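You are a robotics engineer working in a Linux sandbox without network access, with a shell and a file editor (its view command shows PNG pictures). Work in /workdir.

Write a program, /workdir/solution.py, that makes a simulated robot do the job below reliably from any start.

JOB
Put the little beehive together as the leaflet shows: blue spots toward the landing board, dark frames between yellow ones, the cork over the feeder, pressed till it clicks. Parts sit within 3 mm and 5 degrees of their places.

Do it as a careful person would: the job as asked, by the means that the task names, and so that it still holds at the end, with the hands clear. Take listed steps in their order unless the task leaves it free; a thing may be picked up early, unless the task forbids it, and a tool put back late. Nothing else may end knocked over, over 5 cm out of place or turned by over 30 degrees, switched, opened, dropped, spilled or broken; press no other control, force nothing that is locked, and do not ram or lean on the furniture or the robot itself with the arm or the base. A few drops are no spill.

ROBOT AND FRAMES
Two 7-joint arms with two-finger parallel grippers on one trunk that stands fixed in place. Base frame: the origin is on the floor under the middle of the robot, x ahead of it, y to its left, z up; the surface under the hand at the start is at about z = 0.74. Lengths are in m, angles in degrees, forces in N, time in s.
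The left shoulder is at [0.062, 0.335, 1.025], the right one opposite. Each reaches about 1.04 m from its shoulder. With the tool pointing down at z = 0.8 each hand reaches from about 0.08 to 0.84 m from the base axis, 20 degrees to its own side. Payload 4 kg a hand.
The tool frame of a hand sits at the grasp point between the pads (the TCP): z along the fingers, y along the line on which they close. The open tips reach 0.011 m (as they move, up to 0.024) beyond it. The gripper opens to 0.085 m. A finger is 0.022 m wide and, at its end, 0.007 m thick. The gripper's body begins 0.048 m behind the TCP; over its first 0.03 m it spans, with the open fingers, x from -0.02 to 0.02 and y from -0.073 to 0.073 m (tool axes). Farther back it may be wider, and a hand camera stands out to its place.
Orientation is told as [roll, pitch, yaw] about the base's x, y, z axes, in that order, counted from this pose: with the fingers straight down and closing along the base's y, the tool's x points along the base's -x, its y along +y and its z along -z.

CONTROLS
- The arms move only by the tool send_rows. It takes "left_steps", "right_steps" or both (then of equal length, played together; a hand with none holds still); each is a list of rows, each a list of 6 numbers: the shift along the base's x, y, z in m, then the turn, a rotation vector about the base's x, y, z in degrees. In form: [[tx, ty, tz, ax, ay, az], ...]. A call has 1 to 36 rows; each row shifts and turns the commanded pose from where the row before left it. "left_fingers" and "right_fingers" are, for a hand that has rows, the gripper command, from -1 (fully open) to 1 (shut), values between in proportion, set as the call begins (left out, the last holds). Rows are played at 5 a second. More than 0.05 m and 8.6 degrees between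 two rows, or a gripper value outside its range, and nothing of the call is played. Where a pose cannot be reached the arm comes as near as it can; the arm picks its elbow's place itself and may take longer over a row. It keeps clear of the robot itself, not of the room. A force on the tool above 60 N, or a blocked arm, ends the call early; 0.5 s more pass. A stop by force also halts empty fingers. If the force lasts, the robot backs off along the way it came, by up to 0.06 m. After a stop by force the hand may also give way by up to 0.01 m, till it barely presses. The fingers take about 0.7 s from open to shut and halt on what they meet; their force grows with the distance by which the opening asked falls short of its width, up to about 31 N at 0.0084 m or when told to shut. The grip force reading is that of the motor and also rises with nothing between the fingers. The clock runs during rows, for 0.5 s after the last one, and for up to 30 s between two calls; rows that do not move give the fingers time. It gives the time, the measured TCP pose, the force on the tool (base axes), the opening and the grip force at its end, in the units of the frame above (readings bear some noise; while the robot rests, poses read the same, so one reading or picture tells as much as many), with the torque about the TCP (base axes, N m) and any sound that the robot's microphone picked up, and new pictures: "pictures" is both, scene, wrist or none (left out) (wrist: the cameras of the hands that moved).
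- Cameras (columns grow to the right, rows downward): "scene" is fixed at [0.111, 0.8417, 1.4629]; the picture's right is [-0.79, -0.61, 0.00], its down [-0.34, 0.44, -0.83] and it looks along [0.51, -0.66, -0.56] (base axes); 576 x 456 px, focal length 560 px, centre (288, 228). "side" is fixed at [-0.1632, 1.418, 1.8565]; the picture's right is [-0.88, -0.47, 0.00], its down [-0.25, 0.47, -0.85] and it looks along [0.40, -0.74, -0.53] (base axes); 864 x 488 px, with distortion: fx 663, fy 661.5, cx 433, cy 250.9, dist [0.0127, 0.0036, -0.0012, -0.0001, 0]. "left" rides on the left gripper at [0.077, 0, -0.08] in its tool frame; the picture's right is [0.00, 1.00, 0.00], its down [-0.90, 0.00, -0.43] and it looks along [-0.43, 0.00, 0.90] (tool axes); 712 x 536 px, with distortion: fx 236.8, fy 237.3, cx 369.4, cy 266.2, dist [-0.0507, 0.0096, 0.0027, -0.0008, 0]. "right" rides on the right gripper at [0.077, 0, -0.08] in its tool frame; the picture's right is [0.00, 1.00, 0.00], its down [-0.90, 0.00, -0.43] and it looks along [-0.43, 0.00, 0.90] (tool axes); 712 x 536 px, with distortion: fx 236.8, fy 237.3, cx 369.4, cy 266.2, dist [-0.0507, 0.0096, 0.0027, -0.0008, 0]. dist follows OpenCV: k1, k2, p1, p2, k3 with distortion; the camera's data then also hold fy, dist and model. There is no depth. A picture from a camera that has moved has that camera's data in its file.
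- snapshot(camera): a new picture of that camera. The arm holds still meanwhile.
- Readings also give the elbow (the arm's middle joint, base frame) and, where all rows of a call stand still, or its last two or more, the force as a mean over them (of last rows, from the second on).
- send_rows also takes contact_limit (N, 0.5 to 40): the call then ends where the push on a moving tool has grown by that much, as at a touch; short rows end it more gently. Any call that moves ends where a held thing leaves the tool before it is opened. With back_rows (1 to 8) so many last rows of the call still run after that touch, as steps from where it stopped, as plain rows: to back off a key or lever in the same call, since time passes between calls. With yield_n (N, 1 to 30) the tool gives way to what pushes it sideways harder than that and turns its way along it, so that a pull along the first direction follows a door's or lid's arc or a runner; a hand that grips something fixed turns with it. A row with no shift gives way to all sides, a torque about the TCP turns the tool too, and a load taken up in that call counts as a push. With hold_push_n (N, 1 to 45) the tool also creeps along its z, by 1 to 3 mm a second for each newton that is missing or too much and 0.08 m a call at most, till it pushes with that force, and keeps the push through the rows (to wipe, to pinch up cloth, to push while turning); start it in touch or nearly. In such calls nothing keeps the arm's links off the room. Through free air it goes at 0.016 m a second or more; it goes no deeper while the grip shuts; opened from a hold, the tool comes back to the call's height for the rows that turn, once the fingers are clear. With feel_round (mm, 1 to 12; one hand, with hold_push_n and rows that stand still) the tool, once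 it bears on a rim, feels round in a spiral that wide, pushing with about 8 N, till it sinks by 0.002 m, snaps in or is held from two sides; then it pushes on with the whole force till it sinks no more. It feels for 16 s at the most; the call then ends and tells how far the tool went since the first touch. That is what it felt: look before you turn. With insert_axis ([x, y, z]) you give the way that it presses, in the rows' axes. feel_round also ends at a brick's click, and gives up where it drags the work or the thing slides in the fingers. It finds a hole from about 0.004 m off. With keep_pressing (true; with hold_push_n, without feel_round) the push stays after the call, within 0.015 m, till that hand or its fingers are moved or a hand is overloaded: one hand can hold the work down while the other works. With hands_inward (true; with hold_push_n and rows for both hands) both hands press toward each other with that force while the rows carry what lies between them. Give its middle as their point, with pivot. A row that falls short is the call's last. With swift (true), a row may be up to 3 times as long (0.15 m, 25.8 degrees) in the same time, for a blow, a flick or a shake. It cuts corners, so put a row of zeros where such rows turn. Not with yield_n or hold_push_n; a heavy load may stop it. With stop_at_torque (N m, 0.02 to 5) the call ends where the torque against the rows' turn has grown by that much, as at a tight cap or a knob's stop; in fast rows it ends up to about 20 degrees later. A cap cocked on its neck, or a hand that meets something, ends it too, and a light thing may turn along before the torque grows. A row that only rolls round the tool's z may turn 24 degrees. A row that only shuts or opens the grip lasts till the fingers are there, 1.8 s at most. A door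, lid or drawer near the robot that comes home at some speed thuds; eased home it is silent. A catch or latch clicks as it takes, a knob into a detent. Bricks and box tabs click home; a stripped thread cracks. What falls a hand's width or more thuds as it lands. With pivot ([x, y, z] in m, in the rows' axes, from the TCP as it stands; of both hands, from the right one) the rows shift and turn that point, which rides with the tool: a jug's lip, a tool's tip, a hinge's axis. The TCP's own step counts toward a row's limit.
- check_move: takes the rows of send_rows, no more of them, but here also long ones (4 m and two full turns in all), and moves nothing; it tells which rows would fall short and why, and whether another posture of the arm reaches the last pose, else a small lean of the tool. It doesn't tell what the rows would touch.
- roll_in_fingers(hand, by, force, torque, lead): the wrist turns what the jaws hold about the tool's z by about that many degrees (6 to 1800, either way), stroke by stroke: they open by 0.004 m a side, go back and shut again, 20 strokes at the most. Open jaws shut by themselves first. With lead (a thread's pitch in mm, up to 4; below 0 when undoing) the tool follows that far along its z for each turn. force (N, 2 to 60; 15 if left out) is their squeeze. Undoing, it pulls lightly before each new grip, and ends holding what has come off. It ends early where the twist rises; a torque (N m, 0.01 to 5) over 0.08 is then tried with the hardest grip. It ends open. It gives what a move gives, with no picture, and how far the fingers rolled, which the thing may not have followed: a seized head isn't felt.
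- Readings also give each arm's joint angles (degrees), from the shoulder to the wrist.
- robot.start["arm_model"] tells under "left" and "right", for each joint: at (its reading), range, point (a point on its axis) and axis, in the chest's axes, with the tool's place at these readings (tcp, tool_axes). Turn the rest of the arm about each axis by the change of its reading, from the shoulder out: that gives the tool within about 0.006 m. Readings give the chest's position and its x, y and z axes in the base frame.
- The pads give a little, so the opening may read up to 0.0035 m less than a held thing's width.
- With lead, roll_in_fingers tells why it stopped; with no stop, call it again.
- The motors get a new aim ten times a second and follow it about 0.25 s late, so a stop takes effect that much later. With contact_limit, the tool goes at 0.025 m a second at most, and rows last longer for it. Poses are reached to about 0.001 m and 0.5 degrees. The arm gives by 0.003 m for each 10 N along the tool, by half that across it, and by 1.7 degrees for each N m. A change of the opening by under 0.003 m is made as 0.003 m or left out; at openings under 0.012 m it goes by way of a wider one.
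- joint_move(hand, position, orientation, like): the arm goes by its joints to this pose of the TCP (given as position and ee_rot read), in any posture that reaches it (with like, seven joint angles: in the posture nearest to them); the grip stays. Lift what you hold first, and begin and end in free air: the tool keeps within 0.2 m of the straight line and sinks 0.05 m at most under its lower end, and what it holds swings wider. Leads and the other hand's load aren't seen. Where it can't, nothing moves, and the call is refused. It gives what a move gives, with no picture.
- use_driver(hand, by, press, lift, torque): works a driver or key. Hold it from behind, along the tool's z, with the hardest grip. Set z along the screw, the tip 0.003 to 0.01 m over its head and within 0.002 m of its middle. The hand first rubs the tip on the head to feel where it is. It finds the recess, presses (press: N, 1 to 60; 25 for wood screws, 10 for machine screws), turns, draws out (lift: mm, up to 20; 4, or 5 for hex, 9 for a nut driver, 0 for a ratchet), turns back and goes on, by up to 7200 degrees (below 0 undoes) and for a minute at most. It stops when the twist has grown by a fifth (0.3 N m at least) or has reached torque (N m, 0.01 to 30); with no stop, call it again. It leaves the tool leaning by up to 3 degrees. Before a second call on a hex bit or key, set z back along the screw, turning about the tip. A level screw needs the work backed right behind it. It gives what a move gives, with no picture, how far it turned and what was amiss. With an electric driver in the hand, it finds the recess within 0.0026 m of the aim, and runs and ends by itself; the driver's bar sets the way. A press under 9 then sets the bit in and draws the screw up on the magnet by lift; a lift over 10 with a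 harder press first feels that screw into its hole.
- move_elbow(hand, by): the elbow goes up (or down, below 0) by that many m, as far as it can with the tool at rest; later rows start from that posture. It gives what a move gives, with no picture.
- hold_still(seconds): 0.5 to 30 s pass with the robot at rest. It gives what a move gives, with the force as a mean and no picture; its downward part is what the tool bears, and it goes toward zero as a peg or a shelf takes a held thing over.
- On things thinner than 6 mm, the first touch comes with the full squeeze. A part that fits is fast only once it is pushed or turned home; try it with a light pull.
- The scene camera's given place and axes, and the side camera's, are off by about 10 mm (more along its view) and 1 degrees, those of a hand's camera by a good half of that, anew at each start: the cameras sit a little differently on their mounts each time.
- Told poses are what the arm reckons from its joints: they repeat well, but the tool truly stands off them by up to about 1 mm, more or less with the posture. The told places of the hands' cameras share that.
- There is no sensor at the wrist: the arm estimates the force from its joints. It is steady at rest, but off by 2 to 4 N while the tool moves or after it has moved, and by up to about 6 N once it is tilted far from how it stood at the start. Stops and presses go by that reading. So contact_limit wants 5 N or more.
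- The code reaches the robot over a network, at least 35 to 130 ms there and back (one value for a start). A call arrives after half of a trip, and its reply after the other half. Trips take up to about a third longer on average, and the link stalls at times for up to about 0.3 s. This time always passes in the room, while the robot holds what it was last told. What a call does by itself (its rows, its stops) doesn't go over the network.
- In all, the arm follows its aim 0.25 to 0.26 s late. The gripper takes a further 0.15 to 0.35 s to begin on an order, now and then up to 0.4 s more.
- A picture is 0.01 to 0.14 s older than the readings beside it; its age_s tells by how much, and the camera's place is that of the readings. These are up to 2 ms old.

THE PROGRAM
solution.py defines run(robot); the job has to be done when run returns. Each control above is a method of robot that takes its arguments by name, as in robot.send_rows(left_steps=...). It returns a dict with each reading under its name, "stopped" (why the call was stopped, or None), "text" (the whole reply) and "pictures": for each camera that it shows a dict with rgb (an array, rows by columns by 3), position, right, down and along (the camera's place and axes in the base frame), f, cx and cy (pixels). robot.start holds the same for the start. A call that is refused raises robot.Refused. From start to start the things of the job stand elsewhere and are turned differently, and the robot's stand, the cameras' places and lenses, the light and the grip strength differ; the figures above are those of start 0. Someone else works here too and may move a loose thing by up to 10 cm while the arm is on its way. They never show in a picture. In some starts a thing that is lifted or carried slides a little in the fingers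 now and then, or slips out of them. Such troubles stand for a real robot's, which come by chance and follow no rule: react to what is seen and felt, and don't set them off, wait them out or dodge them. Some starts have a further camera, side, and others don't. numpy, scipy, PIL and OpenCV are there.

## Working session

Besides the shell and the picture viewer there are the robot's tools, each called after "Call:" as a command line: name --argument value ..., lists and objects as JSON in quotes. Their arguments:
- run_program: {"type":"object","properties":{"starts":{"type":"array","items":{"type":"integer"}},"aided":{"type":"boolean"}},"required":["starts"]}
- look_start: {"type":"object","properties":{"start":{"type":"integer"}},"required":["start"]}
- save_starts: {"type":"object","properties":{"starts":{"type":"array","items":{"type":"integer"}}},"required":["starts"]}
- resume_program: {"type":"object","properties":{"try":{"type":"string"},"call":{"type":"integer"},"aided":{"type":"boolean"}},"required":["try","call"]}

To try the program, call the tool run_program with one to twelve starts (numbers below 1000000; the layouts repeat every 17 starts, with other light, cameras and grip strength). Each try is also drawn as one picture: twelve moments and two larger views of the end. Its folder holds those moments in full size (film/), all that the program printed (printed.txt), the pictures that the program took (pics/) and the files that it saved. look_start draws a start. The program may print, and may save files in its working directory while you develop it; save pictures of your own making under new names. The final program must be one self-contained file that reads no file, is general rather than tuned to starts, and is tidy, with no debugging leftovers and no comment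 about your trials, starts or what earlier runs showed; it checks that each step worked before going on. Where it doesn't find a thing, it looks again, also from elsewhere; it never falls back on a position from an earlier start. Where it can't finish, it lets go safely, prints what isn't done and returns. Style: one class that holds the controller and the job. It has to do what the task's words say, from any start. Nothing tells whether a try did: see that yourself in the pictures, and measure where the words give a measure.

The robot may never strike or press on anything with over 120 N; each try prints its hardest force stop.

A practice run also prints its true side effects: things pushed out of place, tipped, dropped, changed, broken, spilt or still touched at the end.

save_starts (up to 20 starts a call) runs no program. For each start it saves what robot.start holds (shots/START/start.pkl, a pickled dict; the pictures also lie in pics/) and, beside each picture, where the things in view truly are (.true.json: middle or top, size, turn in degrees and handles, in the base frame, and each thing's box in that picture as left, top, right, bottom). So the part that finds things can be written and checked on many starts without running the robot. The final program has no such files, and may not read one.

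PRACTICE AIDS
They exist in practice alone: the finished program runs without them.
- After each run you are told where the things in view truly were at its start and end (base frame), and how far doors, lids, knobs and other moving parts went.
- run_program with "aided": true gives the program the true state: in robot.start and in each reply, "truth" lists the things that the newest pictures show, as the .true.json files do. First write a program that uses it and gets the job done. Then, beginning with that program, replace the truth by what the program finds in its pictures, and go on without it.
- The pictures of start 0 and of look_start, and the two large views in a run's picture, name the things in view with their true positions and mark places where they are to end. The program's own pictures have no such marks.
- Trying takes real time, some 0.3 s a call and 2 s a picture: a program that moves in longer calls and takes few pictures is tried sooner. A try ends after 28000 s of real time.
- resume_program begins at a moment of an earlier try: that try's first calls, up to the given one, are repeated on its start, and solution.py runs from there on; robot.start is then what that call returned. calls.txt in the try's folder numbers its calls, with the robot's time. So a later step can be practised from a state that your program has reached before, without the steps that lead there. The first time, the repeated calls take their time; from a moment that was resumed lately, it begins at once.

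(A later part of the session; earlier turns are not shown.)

```bash
cd /workdir; sed -n 325,368p src/a_head.py; sed -n 1,240p src/b_vision.py
```

```text
def between(start, end, stride):
    """Poses from one set of six numbers to another, at most a stride apart and easing in and out."""
    change = end - start
    count = int(np.ceil(max(np.linalg.norm(change[:3]) / stride, np.linalg.norm(change[3:]) / (180 * stride))))
    shares = np.r_[(np.arange(count) + 0.5) / max(count, 1), 1] if count > 1 else [1]
    return [pose_of(*(start + share * change)) for share in shares]


def cells(points):
    """Row and column in the map of the table."""
    found = np.round((points[..., :2] - MAP_CORNER) / MAP_CELL).astype(int).clip(0, np.array(MAP_SIZE) - 1)
    return found[..., 0], found[..., 1]


def map_points(height, stride=1):
    """The middles of the map's cells, row by row."""
    return grid(*(corner + MAP_CELL * np.arange(0, size, stride) for corner, size in zip(MAP_CORNER, MAP_SIZE)), [height])


def distances_to(marked):
    """A map of how far it is to the nearest of the marked cells."""
    return cv2.distanceTransform((~marked).astype(np.uint8), cv2.DIST_L2, 5) * MAP_CELL


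def project(picture, points):
    """Pixels of points given in the base frame, and which of them are in the picture."""
    local = (points - picture.eye[:3, 3]) @ picture.eye[:3, :3]
    x, y = local[:, :2].T / np.maximum(local[:, 2], MM)
    lens = picture.lens
    k1, k2, p1, p2 = lens['dist'][:4]
    square = np.minimum(x * x + y * y, 6)
    scale = 1 + k1 * square + k2 * square ** 2
    u = lens['f'] * (x * scale + 2 * p1 * x * y + p2 * (square + 2 * x * x)) + lens['cx']
    v = lens['fy'] * (y * scale + p1 * (square + 2 * y * y) + 2 * p2 * x * y) + lens['cy']
    rows, columns = lens['rgb'].shape[:2]
    within = (local[:, 2] > 0.02) & (square < 3.6) & (u > 6) & (u < columns - 7) & (v > 6) & (v < rows - 7)
    return np.c_[u, v], within


def sample(image, pixels):
    pixels = pixels.astype(np.float32)
    return cv2.remap(image, pixels[..., 0], pixels[..., 1], cv2.INTER_LINEAR)


def tints(rgb):
    """log(red / green), log(blue / green) and log(brightness) of each pixel."""
    red, green, blue = np.log(cv2.GaussianBlur(rgb.astype(np.float32), (0, 0), 0.7) + 4).transpose(2, 0, 1)
    return np.dstack([red - green, blue - green, green])


def shape_of(name):
    return SHAPES[name.rstrip(' 12')]


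def nearest_turn(name, pose, other):
    """Of the poses in which a part looks the same, the one nearest to another."""
    turns = (0, 180) if name == 'body' else shape_of(name).turns
    return min((pose @ pose_of(yaw=turn) for turn in turns), key=lambda turned: apart(turned, other)[1])


def spread(*values):
    """Three lengths in mm and three angles in degrees, as m and radians."""
    return np.r_[np.array(values[:3]) * MM, np.radians(values[3:])]


def doubt_of(moves, slack, starts=1, askew=False):
    """How far a part may be off: the moves that are tried through, and what is left to the fit.

    starts: how many of the best moves are followed up.
    askew: whether it may lie any way up.
    """
    return Record(moves=spread(*moves), slack=spread(*slack), starts=starts, askew=askew)


RESTING = doubt_of((7, 7, 0, 0, 0, 4), (5, 5, 0.3, 0.05, 0.05, 3), 3)
SOUGHT = doubt_of((13, 13, 0, 0, 0, 5), (5, 5, 0.3, 0.05, 0.05, 3))
UNSURE = doubt_of((14, 14, 8, 0, 0, 5), (8, 8, 6, 1.5, 1.5, 4))
SEATED = doubt_of((6, 6, 5, 0, 0, 3), (5, 5, 4, 1.5, 1.5, 3), 4)
TAKEN = doubt_of((1, 1, 2, 0, 0, 0), (1, 1, 2, 0.3, 0.3, 0.3))
SLID = doubt_of((0, 0, 10, 0, 0, 0), (0.3, 0.2, 3, 0.1, 0.1, 0.1), 4)
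SWUNG = doubt_of((0, 0, 10, 0, 12, 0), (0.7, 0.2, 3, 0.2, 1.5, 0.2), 12)
FALLEN = doubt_of((0,) * 6, (5, 5, 5, 6, 6, 6), askew=True)

LOOSE_PARTS = ('floor', 'roof', 'slide', 'body', 'cover', 'cork')
INSERTS = ('feeder', 'excluder', 'honey frame 1', 'honey frame 2', 'brood frame 1', 'brood frame 2')
SMALL_PARTS = ('cork', *INSERTS)
HIDING_PARTS = ('body', 'cover', 'roof')
RAIL_HEIGHT = 76 * MM
BLUE_SPOTS = np.array([(-105, 0, 48), (-72, 64, 48), (-72, -64, 48)]) * MM

# Views over each hand's half of the table: x, y outward from the middle, z, pitch and turn of the wrist.
SURVEY_VIEWS = ((0.48, 0.30, 1.00, -15, -100), (0.52, 0.12, 1.00, 20, -100), (0.54, 0.22, 1.05, 15, 0),
                (0.48, 0.12, 0.98, -15, 100), (0.52, 0.32, 1.00, 20, 100))
SURVEY_OFFSETS = ((0, 0, 0), (-0.05, 0, -0.03), (0, -0.05, -0.02), (0, 0.05, 0), (-0.03, 0, 0.02))

# The leaflet: each part, what it goes on or into, its place there, and from where it comes in (mm).
STEPS = [Record(name=name, base=base, place=pose_of(*np.array(place) * MM), entry=np.array(entry) * MM)
         for name, base, place, entry in (
             ('slide', 'floor', (0, 0, 5), (0, -134, 2.5)),
             ('body', 'floor', (0, 0, 27), (0, 0, 14)),
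             ('feeder', 'body', (72, 0, 74), (0, 0, 104)),
             ('excluder', 'body', (44.5, 0, 74), (0, 0, 104)),
             ('honey frame 1', 'body', (-74, 0, 74), (0, 0, 106)),
             ('honey frame 2', 'body', (22, 0, 74), (0, 0, 106)),
             ('brood frame 1', 'body', (-42, 0, 74), (0, 0, 106)),
             ('brood frame 2', 'body', (-10, 0, 74), (0, 0, 106)),
             ('cover', 'body', (0, 0, 97), (0, 0, 14)),
             ('cork', 'cover', (72, 0, 6.3), (0, 0, 18)),
             ('roof', 'cover', (0, 0, -2), (0, 0, 42)))]
LEANS = (0, -14, 14, -27, 27, -40, 40)
BERTH = 12 * MM
HOVER = 35 * MM
PLAY = 7 * MM
MOST_TROUBLES = 8
MOST_LOOKS = 10
# Where a part that catches on its way down is tried next.
SIDESTEPS = [pose_of(x * MM, y * MM) for x, y in (
    (0, 1.2), (0, -1.2), (1.5, 0), (-1.5, 0), (0, 2.4), (0, -2.4), (2, 1.5), (-2, -1.5), (2, -1.5), (-2, 1.5),
    (0, 3.6), (0, -3.6), (3.5, 0), (-3.5, 0))]


@cache
def grips_of(name):
    """The ways to hold an upright part, each with the hand's pose in the part's frame."""
    model, grips = shape_of(name), []
    for (x, y, tip, yaw, width, opening, cost), flip, lean in product(model.holds, (0, 180), LEANS):
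        at = pose_of(x * MM, y * MM, (tip + 11 * abs(np.sin(np.radians(lean)))) * MM, 0, lean, yaw + flip)
        at = backed(at, tip_depth(width * MM))
        if not inside(carry(at, hand_shell(width * MM + PLAY)), model.boxes, 0.5 * MM).any():
            grips.append(Record(at=at, width=width * MM, opening=opening * MM, cost=cost + (lean / 22) ** 2))
    return grips


def lean_cost(pose):
    return (tilt(pose) / 33) ** 2


def spare_grips(name, pose, table):
    """The ways to hold a part that lies askew: across one or two of its blocks, from any side that is up."""
    model, grips = shape_of(name), []
    skin = shell(model.boxes, 2 * MM)
    spans = [(box, across) for box in model.boxes for across in range(3)]
    if name in INSERTS:
        spans.append((np.array([*model.boxes[2, :2], (model.boxes[2, 2, 0], model.boxes[0, 2, 1])]), 2))
    for (box, across), angle in product(spans, range(0, 360, 15)):
        width = np.ptp(box[across])
        opening = min(width + 14 * MM, FULL_OPENING)
        frame = pose_of(*box.mean(1)) @ (pose_of(yaw=90), np.eye(4), pose_of(roll=90))[across] @ pose_of(pitch=angle)
        if not 3 * MM < width < FULL_OPENING - 6 * MM or tilt(pose @ frame) > 62:
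            continue
        x, y, z = carry(inverse(frame), skin).T
        touched = inside(skin, box[None], 1e-6)[:, 0] & (y > width / 2 - 1e-6)
        for along in np.linspace(x[touched].min(), x[touched].max(), 13):
            between_pads = abs(x - along) < 11 * MM
            top = z[touched & between_pads].max()
            corners = carry(pose @ frame, grid(along + np.array([-11, 11]) * MM, np.array([-0.5, 0.5]) * (opening + 15 * MM), [0]))
            lowest = max(z[between_pads & (abs(y) > width / 2 + MM)].max(initial=-1) + MM,
                         (table + 0.7 * MM - corners[:, 2].min()) / (pose @ frame)[2, 2])
            for tip in {max(lowest, top - depth * MM) for depth in (8, 14, 25)}:
                area = (touched & between_pads & (z > tip)).sum()
                at = frame @ pose_of(along, 0, tip + tip_depth(width))
                if area >= 10 and not inside(carry(inverse(at), skin[::5]), hand_boxes(width + 4 * MM)[:-3], 0.5 * MM).any():
                    cost = 40 / area + np.linalg.norm(at[:3, 3] - model.middle) / 0.05
                    grips += [Record(at=at @ pose_of(yaw=flip), width=width, cost=cost, opening=opening) for flip in (0, 180)]
    return grips


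class Trouble(Exception):
    """A step went wrong. If a part is named, it is no longer known how that lies."""

    def __init__(self, message, part=None):
        super().__init__(message)
        self.part = part


class Impasse(Exception):
    """The job cannot be finished."""


class HiveBuilder:
    """The controller and the job."""

    def __init__(self, robot):
        self.robot = robot
        self.reading = robot.start
        self.table = TABLE_HEIGHT
        self.bare_table = np.ones(MAP_SIZE, bool)
        self.poses = {}
        self.hive = ['floor']
        self.load = None
        self.strays = []
        self.rumours = {}
        self.random = np.random.default_rng(0)
        self.heard = ''
        self.rack_places = []
        self.aims = {hand: self.hand_pose(hand) for hand in HANDS}
        self.mounts, self.table_tints = {}, {}
        for hand in HANDS:
            lens = robot.start['pictures'][hand]
            eye = pose_of(*lens['position'])
            eye[:3, :3] = Rotation.from_matrix(np.array([lens['right'], lens['down'], lens['along']]).T).as_matrix()
            self.mounts[hand] = inverse(self.hand_pose(hand)) @ eye
            self.table_tints[hand] = self.table_tint(self.picture_from(hand, lens))

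    # Pictures

    def picture_from(self, hand, lens):
        at = self.hand_pose(hand)
        return Record(hand=hand, at=at, eye=at @ self.mounts[hand], gap=self.gap(hand), lens=lens, colours={},
                      image=cv2.GaussianBlur(lens['rgb'].astype(np.float32), (0, 0), 0.6), tints=tints(lens['rgb']))

    def photograph(self, hand):
        return self.picture_from(hand, self.robot.snapshot(camera=hand)['pictures'][hand])

    def in_view(self, picture, points, poses):
        """Which points are in the picture, with neither the gripper nor one of the given parts in front?"""
        seen = project(picture, points)[1]
        screens = [(picture.at, hand_boxes(picture.gap)[:-3] + [-2 * MM, 2 * MM])]
        for pose, boxes in screens + [(pose, shape_of(name).boxes) for name, pose in poses.items()]:
            back = inverse(pose)
            seen[seen] = ~hidden(carry(back, points[seen]), carry(back, picture.eye[:3, 3]), boxes)
        return seen

    def table_tint(self, picture):
        """The commonest colour on the table in front of the robot."""
        points = grid(np.arange(0.35, 0.85, 0.005), np.arange(-0.4, 0.5, 0.005), [self.table])
        pixels = project(picture, points[self.in_view(picture, points, {})])[0]
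        found = sample(picture.tints, pixels[None])[0]
        found = found[(found[:, 2] > np.percentile(found[:, 2], 25)) & (found[:, 0] < 0.1)]
        tries = found[::max(1, len(found) // 300)]
        alike = (abs(found[None] - tries[:, None]) < [0.03, 0.04, 0.25]).all(-1)
        return np.median(found[alike[alike.sum(1).argmax()]], axis=0)

    def likeness(self, picture, colour):
        """From 0 to 1, how well each pixel fits a colour."""
        if colour not in picture.colours:
            middle, tolerance = COLOURS[colour]
            off = (((picture.tints - self.table_tints[picture.hand] - middle) / tolerance) ** 2).sum(-1)
            picture.colours[colour] = (1 / (1 + (off / 1.6) ** 3)).astype(np.float32)
        return picture.colours[colour]

    def colour_match(self, picture, name, pose):
        model = shape_of(name)
        points = carry(pose, model.spots)
        seen = self.in_view(picture, points, {**self.poses, name: pose})
        if not seen.any():
            return 0.0
        pixels = np.round(project(picture, points[seen])[0]).astype(int)
        fits = [self.likeness(picture, colour)[v, u] for colour, (u, v) in zip(model.colours[seen], pixels)]
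        return np.average(fits, weights=model.weights[seen])

    def colour_guesses(self, picture, name, around, radii):
        """The likeliest upright poses of a part in a region, by the colours of its top faces."""
        model, cell = shape_of(name), 3.5 * MM
        yaws = np.arange(0, 360 // len(model.turns), 5)
        spots = np.r_[model.spots, model.rim]
        colours = [*model.colours] + [model.colours[0]] * len(model.rim)
        weights = np.r_[model.weights, [-0.4 / len(model.rim)] * len(model.rim)].astype(np.float32)
        border = int(np.hypot(*spots[:, :2].T).max() / cell) + 2
        xs, ys = (middle + cell * np.arange(-int(radius / cell) - border, int(radius / cell) + border + 1)
                  for middle, radius in zip(around, radii))
        covered = np.zeros(picture.image.shape[:2], np.uint8)
        screens = [(picture.at, box) for box in hand_boxes(picture.gap)[:-3]]
        if name == 'cork':
            screens += [(pose, box) for other, pose in self.poses.items() if other != name for box in shape_of(other).boxes]
        for pose, box in screens:
            pixels, within = project(picture, carry(pose, shell(box[None], 0.01)))
            if within.any():
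                cv2.fillConvexPoly(covered, cv2.convexHull(pixels[within].astype(np.int32)), 1)
        layers = {}
        for height, colour in set(zip(spots[:, 2], colours)):
            pixels, within = project(picture, grid(xs, ys, [around[2] + height]))
            layer = sample(np.where(covered, np.float32(0.3), self.likeness(picture, colour)),
                           pixels.reshape(len(xs), len(ys), 2))
            layers[height, colour] = np.where(within.reshape(layer.shape), layer, np.float32(0.3))
        rows, columns = len(xs) - 2 * border, len(ys) - 2 * border
        scores = np.zeros((len(yaws), rows, columns), np.float32)
        for score, yaw in zip(scores, yaws):
            corners = np.round(carry(pose_of(yaw=yaw), spots)[:, :2] / cell).astype(int) + border
            for (i, j), height, colour, weight in zip(corners, spots[:, 2], colours, weights):
                score += weight * layers[height, colour][i:i + rows, j:j + columns]
        guesses = []
```

```bash
cd /workdir; cat src/c_move.py src/d_look.py src/f_room.py
```

```text
    # Moving

    def hand_pose(self, hand):
        return pose_of(*self.reading[hand + '_position'], *self.reading[hand + '_ee_rot'])

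    def gap(self, hand):
        return self.reading[hand + '_finger_gap']

    def send(self, hand, rows, gap=None, aim=None, **options):
        """Play rows that lead to an aim, if it is known. Returns why they were stopped, if they were."""
        if gap is not None:
            options[hand + '_fingers'] = float(np.clip(1 - 2 * gap / FULL_OPENING, -1, 1))
        for first in range(0, len(rows), 36):
            self.reading = self.robot.send_rows(**{hand + '_steps': rows[first:first + 36]}, **options)
            self.heard += str(self.reading.get('heard', ''))
            if self.reading['stopped']:
                break
        # The arm scatters about its aim, so the aim is drawn only part of the way to where the hand is.
        at = self.hand_pose(hand)
        exact = aim is not None and not self.reading['stopped'] and apart(aim, at)[0] < 4 * MM
        self.aims[hand] = aim @ nudge(0.2 * step_of(inverse(aim) @ at)) if exact else at
        if self.load and self.load.hand == hand:
            self.poses[self.load.name] = at @ self.load.grip
            if self.gap(hand) < self.load.width - 4 * MM or 'held thing left' in (self.reading['stopped'] or ''):
                name, self.load = self.load.name, None
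                raise Trouble(f'the {name} left the fingers', name)
        return self.reading['stopped']

    def fingers(self, hand, gap):
        self.send(hand, [STILL] * 3, gap, self.aims[hand])

    def follow(self, hand, poses, gap=None, **options):
        poses = [self.aims[hand], *poses]
        rows = [[*map(float, after[:3, 3] - before[:3, 3]),
                 *map(float, Rotation.from_matrix(after[:3, :3] @ before[:3, :3].T).as_rotvec(degrees=True))]
                for before, after in zip(poses, poses[1:])]
        return self.send(hand, rows + [STILL], gap, poses[-1], **options)

    def line_to(self, hand, goal, stride):
        start, end = numbers_of(self.hand_pose(hand)), numbers_of(goal)
        end[5] = start[5] + wrapped(end[5] - start[5])
        return between(start, end, stride)

    def move(self, hand, goal, stride=0.025):
        """A straight move through free air."""
        stopped = self.follow(hand, self.line_to(hand, goal, stride))
        if stopped:
            raise Trouble(stopped)

    def feel(self, hand, goal, force=8, stride=2 * MM):
        """A slow, straight move that ends at a touch."""
        for _ in range(4):
            before = self.hand_pose(hand)
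            way = (goal - before)[:3, 3]
            shares = np.linspace(1, 0, int(np.linalg.norm(way) / stride) + 2)[1:]
            self.follow(hand, [shifted(goal, -way * share) for share in shares], contact_limit=force)
            if apart(before, self.hand_pose(hand))[0] < 1.5 * MM or apart(goal, self.hand_pose(hand))[0] < 4.5 * MM:
                return

    def part_heights(self, names, margin=0.0):
        """A map of how high these parts stand above the table, each grown sideways by a margin."""
        heights = np.zeros(MAP_SIZE, np.float32)
        growth = np.outer([1, 1, 0], [-margin, margin])
        corners = [carry(self.poses[name], grid(*box + growth)) for name in names for box in shape_of(name).boxes]
        for box in sorted(corners, key=lambda box: box[:, 2].max()):
            cv2.fillConvexPoly(heights, cv2.convexHull(np.int32(cells(box)[::-1]).T.copy()), box[:, 2].max() - self.table)
        return heights

    def ground(self, without=(), margin=0.0):
        """A map of the height of all obstacles. Beyond what was seen as table, a steep bank is assumed."""
        bank = distances_to(self.bare_table)
        bank[:NEAR_ROWS] = 0
        heights = self.part_heights([name for name in self.poses if name not in without], margin)
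        return self.table + np.maximum(heights, np.minimum(1.8 * bank, 0.28))

    @staticmethod
    def clear(poses, points, ground):
        for pose in poses:
            placed = carry(pose, points)
            if (placed[:, 2] < ground[cells(placed)]).any():
                return False
        return True

    def bulk(self, hand, gap):
        """Points all over a hand and what it holds, in the hand's frame."""
        points = shell(hand_boxes(gap), 12 * MM)
        if self.load and self.load.hand == hand:
            points = np.r_[points, carry(self.load.grip, shape_of(self.load.name).shell)]
        return points

    def route(self, hand, goal, gap):
        """Waypoints to a pose: up, across and down, if need be by way of a place where the wrist turns with ease."""
        start, end = numbers_of(self.hand_pose(hand)), numbers_of(goal)
        ground = self.ground([self.load.name] if self.load else [], BERTH) + BERTH
        points = self.bulk(hand, max(gap, self.gap(hand)))
        outward = (start[:2] + end[:2]) / 2 - SHOULDERS[hand][:2]
        middle = SHOULDERS[hand][:2] + 0.47 * outward / np.linalg.norm(outward)

        def above(numbers, height):
            while height > numbers[2] and not np.isfinite(strain(hand, pose_of(*numbers[:2], height, *numbers[3:]))[0]):
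                height -= 0.01
            return np.r_[numbers[:2], max(height, numbers[2]), numbers[3:]]

        ways = []
        for turn in (end[5] - start[5] + extra for extra in (-360, 0, 360)):
            if abs(turn) < 330:
                last = np.r_[end[:5], start[5] + turn]
                ways.append((abs(turn) / 1000, [start, start, last, last]))
                for height in np.arange(min(start[2], end[2]) + 0.02, 1.14, 0.02):
                    up, down = above(start, height), above(last, height)
                    cost = abs(turn) / 1000 + max(height - start[2], 0) + max(height - end[2], 0) + 0.01
                    ways.append((cost, [start, up, down, last]))
                    ways.append((cost + 0.3, [start, up, np.r_[middle, height, start[3:]],
                                              np.r_[middle, height, last[3:]], down, last]))
        for _, way in sorted(ways, key=lambda entry: entry[0]):
            across = [pose for one, other in zip(way[1:-2], way[2:-1]) for pose in between(one, other, 0.02)]
            strains = strain(hand, across)
            out_of_reach = np.isinf(strains) & np.logical_or.accumulate(np.isfinite(strains))
            if np.isfinite(strains[-1]) and not out_of_reach.any() and self.clear(across, points, ground):
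                return way
        return None

    def travel(self, hand, goal, gap=None):
        """Bring a hand, with what it holds, to a pose over the obstacles."""
        way = self.route(hand, goal, gap or 0)
        if way is None:
            raise Trouble(f'no way for the {hand} hand')
        stride = 0.025 if self.load else 0.042
        poses = [pose for one, other in zip(way, way[1:]) if (one != other).any() for pose in between(one, other, stride)]
        stopped = self.follow(hand, poses, gap)
        if stopped:
            raise Trouble(stopped)

    def go(self, hand, goal, gap=None):
        """Travel, after the other hand has made way."""
        self.park(HANDS[hand == 'left'])
        self.travel(hand, goal, gap)

    def park(self, hand, afresh=False):
        """Put a hand out of the way at its own side; afresh, with the arm's posture set anew."""
        side = 1 if hand == 'left' else -1
        home = pose_of(0.36, side * 0.56, 1.1, yaw=180 + side * 37)
        if afresh:
            numbers = numbers_of(home).tolist()
            self.reading = self.robot.joint_move(hand=hand, position=numbers[:3], orientation=numbers[3:],
                                                 like=posture(hand, home)[0].tolist())
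            self.aims[hand] = self.hand_pose(hand)
        elif apart(self.hand_pose(hand), home)[0] > 0.02:
            self.travel(hand, home)

    # Keeping track

    def relocate(self, name, pose):
        """Note a part's new pose. The parts of the hive move as one."""
        change = pose @ inverse(self.poses[name])
        for other in self.hive if name in self.hive else [name]:
            self.poses[other] = change @ self.poses[other]

    def sight(self, picture, name):
        """A resting part's measurement: where it was, or else where it may have been pushed to."""
        pose = self.poses[name]
        fit = self.measure(picture, name, pose, RESTING)
        if fit.grade < 0.86 and fit.seen > 0.25:
            for other in self.search(picture, name, pose[:3, 3], (0.12, 0.12), SOUGHT)[:1]:
                explains_more = fit.grade < 0.6 or other.met * other.seen > fit.met * fit.seen
                if explains_more and other.grade > max(0.72, fit.grade + 0.13):
                    fit = other
        fit.pose = nearest_turn(name, level(fit.pose, pose[2, 3]), pose)
        return fit

    def edge_offsets(self, picture, name, pose):
        """How far off a part's edges those of a picture are: infinite where it has none, nan where they are hidden."""
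        offsets = np.full(len(shape_of(name).edges.points), np.nan)
        edges = self.edge_matches(picture, name, pose, pose, TAKEN, 3)
        if edges:
            offsets[edges.seen] = np.where(edges.found, edges.errors, np.inf)
        return offsets

    def note_load(self, hand, name, taken):
        """Note a part that was just gripped, and how it looks in the fingers."""
        picture = self.photograph(hand)
        looked = self.measure(picture, name, picture.at @ taken, TAKEN, picture.at).pose
        self.load = Record(name=name, hand=hand, width=self.gap(hand), taken=taken, grip=taken,
                           semblance=inverse(picture.at) @ looked, offsets=self.edge_offsets(picture, name, looked))

    def measure_load(self, picture):
        """Note how far the held part has slid in the fingers, if it looks otherwise than when it was taken."""
        load, pivot = self.load, level(picture.at, picture.at[2, 3])
        looked = picture.at @ load.semblance
        offsets = self.edge_offsets(picture, load.name, looked)
        known = np.isfinite(load.offsets) & ~np.isnan(offsets)
        changed = (abs(offsets[known] - load.offsets[known]) < 0.6).sum() <= 0.42 * known.sum()
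        fit = self.measure(picture, load.name, looked, SWUNG if load.name == 'slide' else SLID, pivot)
        slide = fit.pose @ inverse(looked)
        _, _, rise, _, swing, _ = step_of(inverse(pivot) @ slide @ pivot)
        slid = changed and fit.grade > 0.5 and (rise < -2 * MM or abs(swing) > np.radians(1.5))
        self.poses[load.name] = (slide if slid else np.eye(4)) @ picture.at @ load.taken
        load.grip = inverse(picture.at) @ self.poses[load.name]

    def anchor(self):
        """The part of the hive that shows best."""
        return [name for name in self.hive if name in ('floor', *HIDING_PARTS)][-1]

    def keep_track(self, picture, but=None):
        """Note the parts that a picture shows to have been moved."""
        skipped = {but, self.load and self.load.name, *self.strays, *self.hive}
        for name in [name for name in LOOSE_PARTS if name not in skipped] + [self.anchor()] * (but not in self.hive):
            fit = self.sight(picture, name)
            if fit.grade > 0.8 and fit.seen > 0.5 and apart(fit.pose, self.poses[name])[0] > 8 * MM:
                self.relocate(name, fit.pose)

    def measure_base(self, pictures, name):
        """Measure a resting part in several pictures. Tells whether it was seen well."""
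        fit = self.compare(pictures, name, self.poses[name], RESTING)
        seen_well = fit.grade > 0.7 and fit.seen > 0.3
        if seen_well:
            self.relocate(name, level(fit.pose, self.poses[name][2, 3]))
        return seen_well

    def look(self, hand, name):
        """Take a picture and measure the held thing and the named part in it. Tells whether the part was seen well.

        A shift that is not plain to see is only believed when it is seen a second time.
        """
        picture = self.photograph(hand)
        if self.load:
            self.measure_load(picture)
        self.keep_track(picture, name)
        fit = self.sight(picture, name)
        shift = apart(fit.pose, self.poses[name])[0]
        if fit.grade < 0.65 or fit.seen < 0.35:
            return fit.grade > 0.85 and fit.seen > 0.2 and shift < 3 * MM
        again = name in self.rumours and apart(fit.pose, self.rumours.pop(name))[0] < 2.5 * MM
        if fit.grade > 0.82 or shift < 2 * MM or again:
            self.relocate(name, fit.pose)
            return True
        self.rumours[name] = fit.pose
        return False

    def would_see(self, hand, at, gap, points):
        """Which points a hand's camera would see from a pose."""
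        view = Record(at=at, eye=at @ self.mounts[hand], gap=gap, lens=self.robot.start['pictures'][hand])
        return self.in_view(view, points, {**self.poses, **({self.load.name: at @ self.load.grip} if self.load else {})})

    def share_seen(self, hand, name, at, gap):
        """From 0 to 1, how much of a part's lengthwise and crosswise edges a hand would see from a pose."""
        edges = shape_of(name).edges
        seen = self.would_see(hand, at, gap, carry(self.poses[name], edges.points))
        return (seen.mean() + min(seen[edges.lengthwise].mean(), seen[~edges.lengthwise].mean())) / 2

    def vantages(self, hand, names, near, gap):
        """Poses of a hand, turned like the given one, from which some parts are seen well: the best, then others."""
        ground, bulk = self.ground([self.load.name] if self.load else [], BERTH) + BERTH, self.bulk(hand, gap)
        points = carry(self.poses[names[0]], shape_of(names[0]).edges.points)
        poses = [shifted(near, offset) for offset in grid(*[np.linspace(-0.24, 0.24, 11)] * 2, (0, 0.04, 0.08, 0.13, 0.19))]
        rated = []
        for at, effort in zip(poses, strain(hand, poses)):
            if np.isfinite(effort) and self.clear([at], bulk, ground):
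                shares = np.array([self.share_seen(hand, name, at, gap) for name in names])
                distance = np.linalg.norm(points - (at @ self.mounts[hand])[:3, 3], axis=1).mean()
                worth = (5 * shares + 14 * np.minimum(shares, 0.55)).sum()
                rated.append((distance / 0.12 + apart(at, near)[0] / 0.15 + 0.2 * effort - worth, at))
        chosen = []
        for _, at in sorted(rated, key=lambda entry: entry[0]):
            if all(apart(at, other)[0] > 0.07 for other in chosen):
                chosen.append(at)
        return chosen[:3]

    def observe(self, hand, name, near, gap=None):
        """Measure a part from a pose of the hand if that has a good view, and else from places near it."""
        def places():
            if self.share_seen(hand, name, near, gap or self.gap(hand)) > 0.5:
                yield near
            yield from self.vantages(hand, [name], near, gap or self.gap(hand))

        for at in places():
            self.go(hand, at, gap)
            if self.look(hand, name):
                return
        raise Trouble(f'the {name} is not where it was', name)

    # Making room

    def best_site(self):
        """Where to build: the floor's pose, the parts that are in the way, and the ground that it takes."""
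        floor = self.poses['floor']
        moves = grid(*[np.arange(-8, 9) * 0.015] * 2, (0, -10, 10, -20, 20, -28, 28, -45, 45))
        stays = ~moves.any(1)

        def placed(points, share):
            turns = np.exp(1j * np.radians(yaw_of(floor) + share * moves[:, 2:]))
            flat = (floor[:2, 3] + share * moves[:, :2]) @ [[1], [1j]] + turns * (points[:, :2] @ [1, 1j])
            return np.dstack([flat.real, flat.imag])

        sweep = cells(np.hstack([placed(self.footprint('floor'), share) for share in (0.35, 0.7, 1)]))
        runway = cells(placed(self.footprint('slide') + STEPS[0].entry, 1))
        margins = np.where(stays, 5 * MM, 16 * MM)

        def blocked(taken, by_slide=False):
            distances = distances_to(taken)
            now = distances[cells(carry(floor, self.footprint('floor')))].min()
            swept = ~stays & (distances[sweep].min(1) < np.minimum(margins, max(now - 3 * MM, MM)))
            return swept if by_slide else swept | (distances[runway].min(1) < margins)

        blockers = {name: blocked(self.part_heights([name]) > 0, name == 'slide') for name in LOOSE_PARTS[1:]}
        ends = placed(np.array([(-0.075, 0), (0.075, 0)]), 1)
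        reach = np.min([np.linalg.norm(ends - SHOULDERS[hand][:2], axis=2) for hand in HANDS], axis=0).max(1)
        costs = (2 * ~stays + np.hypot(*moves[:, :2].T) / 0.04 + abs(moves[:, 2]) / 12 + 3 * sum(blockers.values())
                 + (np.maximum(reach - 0.62, 0) / 0.025) ** 2)
        costs[blocked(~self.bare_table | (self.part_heights(['rack']) > 0))] = np.inf
        best = costs.argmin()
        if np.isinf(costs[best]):
            raise Trouble('there is no room for the slide to go in')
        reserved = np.zeros(MAP_SIZE, bool)
        for rows, columns in (sweep, runway):
            reserved[rows[best], columns[best]] = True
        return Record(pose=shifted(floor @ pose_of(yaw=moves[best, 2]), [*moves[best, :2], 0]), stays=stays[best],
                      blockers=[name for name in blockers if blockers[name][best]], reserved=reserved)

    def drag_floor(self, goal):
        """Press on the floor and draw it to a pose. Small circles on the way let it follow a turn."""
        hand, grip = self.aim_for('floor', self.passage('floor', goal))
        self.reach_for('floor', hand, grip)
        self.feel(hand, raised(self.hand_pose(hand), -5 * MM))
        start = self.poses['floor'] @ grip.at
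        way, turn = (goal @ grip.at - start)[:2, 3], wrapped(yaw_of(goal) - yaw_of(self.poses['floor']))
        count = np.arange(33)
        radii = min(abs(turn), 10) * MM * np.minimum(1, np.minimum(count, count[::-1]) / 3)
        path = np.outer(count / 32, way) + radii[:, None] * np.c_[np.cos(count * np.pi / 4), np.sin(count * np.pi / 4)]
        rows = [[x, y, 0, 0, 0, 1.12 * turn / 32] for x, y in np.diff(path, axis=0).tolist()]
        self.send(hand, [STILL] * 3 + rows, hold_push_n=11)
        self.move(hand, raised(self.hand_pose(hand), HOVER), 0.012)
        self.poses['floor'] = goal
        self.observe(hand, 'floor', raised(self.hand_pose(hand), 0.07))

    def make_room(self):
        """Clear the way by which the slide comes in, and bring the floor well within reach."""
        for _ in range(8):
            site = self.best_site()
            if site.blockers:
                name = site.blockers[0]
                end = site.pose @ inverse(self.poses['floor']) @ self.passage(name, raised(self.poses['floor'], 0.12))
                stopover = self.stopover(name, end, site.reserved)
                if np.isinf(stopover.cost):
                    raise Trouble(f'there is no other place for the {name}')
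                self.set_aside(name, stopover.place)
            elif not site.stays:
                self.drag_floor(site.pose)
            else:
                return
```

```bash
cd /workdir; cat src/e_handle.py src/z_tail.py
```

```text
    # Choosing how to handle a part

    def passage(self, name, pose, entry=(0, 0, 0)):
        """A part's poses from a place out into the free air."""
        entry = shifted(pose, pose[:3, :3] @ entry)
        points = carry(entry, shape_of(name).shell)
        rise = (self.ground([name], BERTH)[cells(points)] - points[:, 2]).max() + BERTH
        return np.array([pose, entry, raised(entry, max(rise, 0) + 2 * MM)])

    def escape(self, name):
        """The shift in its own frame that brings a part out from under other things, if there is one."""
        pose, reach = self.poses[name], 0.15 if name == 'slide' else 0.03 if name in SMALL_PARTS else MM
        ground = self.table + self.part_heights(set(self.poses) - {name}, -2 * MM) - 6 * MM
        for distance, bearing in product(np.arange(0, reach, 3 * MM), np.arange(0, 360, 22.5)):
            direction = (level(pose, 0) @ pose_of(yaw=bearing))[:3, 0]
            if self.clear([shifted(pose, distance * direction)], shape_of(name).shell, ground):
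                return list((distance + 6 * MM * (distance > 0)) * direction @ pose[:3, :3])
        return None

    def way_out(self, name):
        return self.passage(name, self.poses[name], self.escape(name) or (0, 0, 0))

    @staticmethod
    def strains(grips, passages):
        """For each passage, hand and grip: the worst strain on the arm."""
        poses = passages[:, :, None] @ np.array([grip.at for grip in grips])
        return np.stack([strain(hand, poses).reshape(poses.shape[:3]).max(1) for hand in HANDS], 1)

    def costs(self, name, grips, passage, taking):
        """For each hand and grip: the cost of taking or leaving a part by a passage; infinite if it can't be done."""
        tight, roomy = self.ground([name], -1.5 * MM), self.ground([name], 5 * MM)
        costs = self.strains(grips, passage[None])[0]
        for k in np.flatnonzero(np.isfinite(costs).any(0)):
            poses = [*passage @ grips[k].at, backed(passage[0] @ grips[k].at, HOVER)]
            bulk = hand_shell(grips[k].opening if taking else grips[k].width + PLAY)
            costs[:, k] += np.inf if not self.clear(poses, bulk, tight) else 0 if self.clear(poses, bulk, roomy) else 2
        return costs

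    def plan(self, name, start, end):
        """The cheapest hand and grip for taking a part from one passage to another."""
        grips, turns = grips_of(name), [pose_of(yaw=turn) for turn in shape_of(name).turns]
        costs = np.array([self.costs(name, grips, end @ turn, False) + apart(start[0], end[0] @ turn)[1] / 200
                          for turn in turns])
        costs = costs + self.costs(name, grips, start, True) + [grip.cost for grip in grips]
        _, hand, grip = np.unravel_index(costs.argmin(), costs.shape)
        return Record(cost=costs.min(), hand=HANDS[hand], grip=grips[grip])

    def rack_vacancies(self, name):
        taken = [pose[:3, 3] for other, pose in self.poses.items() if other != name and other != 'rack']
        return [place for place in self.rack_places if np.linalg.norm(taken - place[:3, 3], axis=1).min() > 0.035]

    def room_for(self, name, reserved=False):
        """A map of how far it is to the other parts, to the table's edge and to ground that is reserved."""
        return distances_to(~self.bare_table | (self.part_heights(set(self.poses) - {name}) > 0) | reserved)

    def free_places(self, name, margin, reserved=False):
        """Poses on the table at which a part would stand clear of the others."""
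        room = self.room_for(name, reserved)
        middles, places = grid(np.arange(0.3, 0.8, 0.02), np.arange(-0.6, 0.75, 0.02)), []
        for yaw in range(0, 360 // len(shape_of(name).turns), 15):
            footprint = carry(pose_of(yaw=yaw), self.footprint(name))[:, :2]
            margins = room[cells(middles[:, None] + footprint)].min(1)
            places += [pose_of(x, y, self.table, yaw=yaw) for x, y in middles[margins > margin]]
        return places

    @staticmethod
    def footprint(name):
        flat = shape_of(name).boxes * [[1], [1], [0]]
        return np.concatenate([grid(*(np.linspace(low, high, int((high - low) / 0.02) + 2) for low, high in box[:2]), [0])
                               for box in flat])

    def stopover(self, name, end, reserved=False):
        """The best free place for a part on its way to a passage, with the cost of both moves."""
        start, grips = self.way_out(name), grips_of(name)
        places = (self.rack_vacancies(name) if name in INSERTS
                  else self.free_places(name, 0.045 if name == 'cork' else 0.025, reserved))
        if not places:
            return Record(cost=np.inf)
        there = self.strains(grips, np.array([[place, raised(place, 0.08)] for place in places]))
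        there += [grip.cost for grip in grips]
        ends = self.strains(grips, np.array([end @ pose_of(yaw=turn) for turn in shape_of(name).turns])).min(0)
        ways = np.array([apart(place, start[0])[0] / 0.2 for place in places])
        rough = (there + self.strains(grips, start[None])).min((1, 2)) + (there + ends).min((1, 2)) + ways
        options = []
        for k in np.argsort(rough)[:6]:
            passage = self.passage(name, places[k])
            cost = self.plan(name, start, passage).cost + self.plan(name, passage, end).cost + ways[k]
            options.append(Record(cost=cost, place=places[k]))
        return min(options, key=lambda option: option.cost)

    # Taking and leaving

    def aim_for(self, name, end):
        """Bring the open fingers over a part, for a grip that also serves at the end of its way."""
        for _ in range(3):
            expected = self.poses[name]
            plan = self.plan(name, self.way_out(name), end)
            if np.isinf(plan.cost):
                raise Trouble(f'there is no grip for the {name}', name)
            hand, grip = plan.hand, plan.grip
            self.observe(hand, name, backed(expected @ grip.at, HOVER), grip.opening)
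            hover = backed(self.poses[name] @ grip.at, HOVER)
            if apart(expected, self.poses[name])[0] < 0.012 and apart(self.hand_pose(hand), hover)[0] > 0.012:
                self.go(hand, hover)
                self.look(hand, name)
            if apart(expected, self.poses[name])[0] < 0.012:
                return hand, grip
        raise Trouble(f'the {name} does not stay put', name)

    def reach_for(self, name, hand, grip):
        """Bring the open fingers down onto a part."""
        goal = self.poses[name] @ grip.at
        self.move(hand, backed(goal, HOVER - 0.01), 0.012)
        self.feel(hand, goal)
        if apart(self.hand_pose(hand), goal)[0] > 3 * MM:
            self.move(hand, backed(goal, HOVER))
            raise Trouble(f'the fingers met something at the {name}', name)

    def lift(self, name, hand, grip):
        """Grip a part from where the hand hovers, and draw it out into the free air."""
        self.reach_for(name, hand, grip)
        self.fingers(hand, 0)
        if abs(self.gap(hand) - grip.width) > 4 * MM or self.gap(hand) < 2 * MM:
            self.fingers(hand, grip.opening)
            self.move(hand, backed(self.hand_pose(hand), HOVER))
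            raise Trouble(f'the fingers missed the {name}', name)
        self.note_load(hand, name, inverse(grip.at))
        start, freed, above = self.way_out(name) @ grip.at
        if apart(start, freed)[0] > MM:
            self.move(hand, freed, 0.005)
        self.move(hand, above, 0.012)

    def take(self, name, end):
        self.lift(name, *self.aim_for(name, end))

    def holding_at(self, pose):
        """The hand's pose that puts the held part at a pose."""
        return pose @ inverse(self.load.grip)

    def held_grip(self):
        return Record(at=inverse(self.load.grip), width=round(self.load.width, 3))

    def easiest(self, passage):
        """Of the turns that leave the held part looking the same, the best for a passage."""
        name, hand = self.load.name, self.load.hand

        def cost(turn):
            swing = apart(self.hand_pose(hand), self.holding_at(passage[0] @ turn))[1]
            return min(self.costs(name, [self.held_grip()], passage @ turn, False)[HANDS.index(hand), 0], 99) + swing / 200

        return min((pose_of(yaw=turn) for turn in shape_of(name).turns), key=cost)

    def lower(self, place):
        """Lower the held part, stepping aside where it catches. Returns how far above a place it comes to rest."""
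        name, hand = self.load.name, self.load.hand
        enough = (2 if name in HIDING_PARTS else 2.8) * MM
        aim, lowest, trials = place, np.inf, []
        while True:
            self.feel(hand, self.holding_at(raised(aim, -3 * MM)), 5, 1.25 * MM)
            high = self.poses[name][2, 3] - place[2, 3]
            if high < lowest - 2 * MM:
                lowest, trials = high, [aim @ sidestep for sidestep in SIDESTEPS] + [aim]
            if high < enough or not trials:
                return high
            aim = trials.pop(0)
            self.move(hand, self.holding_at(raised(aim, high + 2.5 * MM)))

    def has_slid(self):
        return apart(self.load.grip, self.load.taken)[0] > MM

    def regrip(self):
        """Lay the held part on the table just beneath it, and grip it anew."""
        load = self.load
        at = level(self.poses[load.name], self.table) @ inverse(load.taken)
        self.feel(load.hand, raised(self.hand_pose(load.hand), -0.016), 5, 1.5 * MM)
        self.load = None
        self.fingers(load.hand, load.width + PLAY)
        self.move(load.hand, at)
        self.load, load.grip = load, load.taken
        self.fingers(load.hand, 0)
        self.note_load(load.hand, load.name, load.taken)

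    def release(self, place):
        load, self.load = self.load, None
        self.poses[load.name] = place
        self.fingers(load.hand, load.width + PLAY)
        self.move(load.hand, backed(self.hand_pose(load.hand), HOVER), 0.012)

    def put_down(self, place):
        """Leave the held part at a free place: in the rack, or on the table."""
        name, hand = self.load.name, self.load.hand
        self.go(hand, self.holding_at(self.passage(name, place)[2]))
        self.look(hand, 'rack')
        above = self.holding_at(self.passage(name, place)[2])
        if apart(above, self.hand_pose(hand))[0] > 2 * MM:
            self.move(hand, above, 0.012)
        if any(apart(place, slot)[0] < MM for slot in self.rack_places):
            high = self.lower(place)
        else:
            self.feel(hand, self.holding_at(raised(place, -6 * MM)), 5, 1.5 * MM)
            high = self.poses[name][2, 3] - place[2, 3]
        if high > 12 * MM:
            self.move(hand, above, 0.012)
            raise Trouble(f'the place for the {name} is not free')
        self.release(place)

    def set_aside(self, name, place):
        self.take(name, self.passage(name, place))
        self.put_down(place @ self.easiest(self.passage(name, place)))


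def run(robot):
    HiveBuilder(robot).assemble()
```

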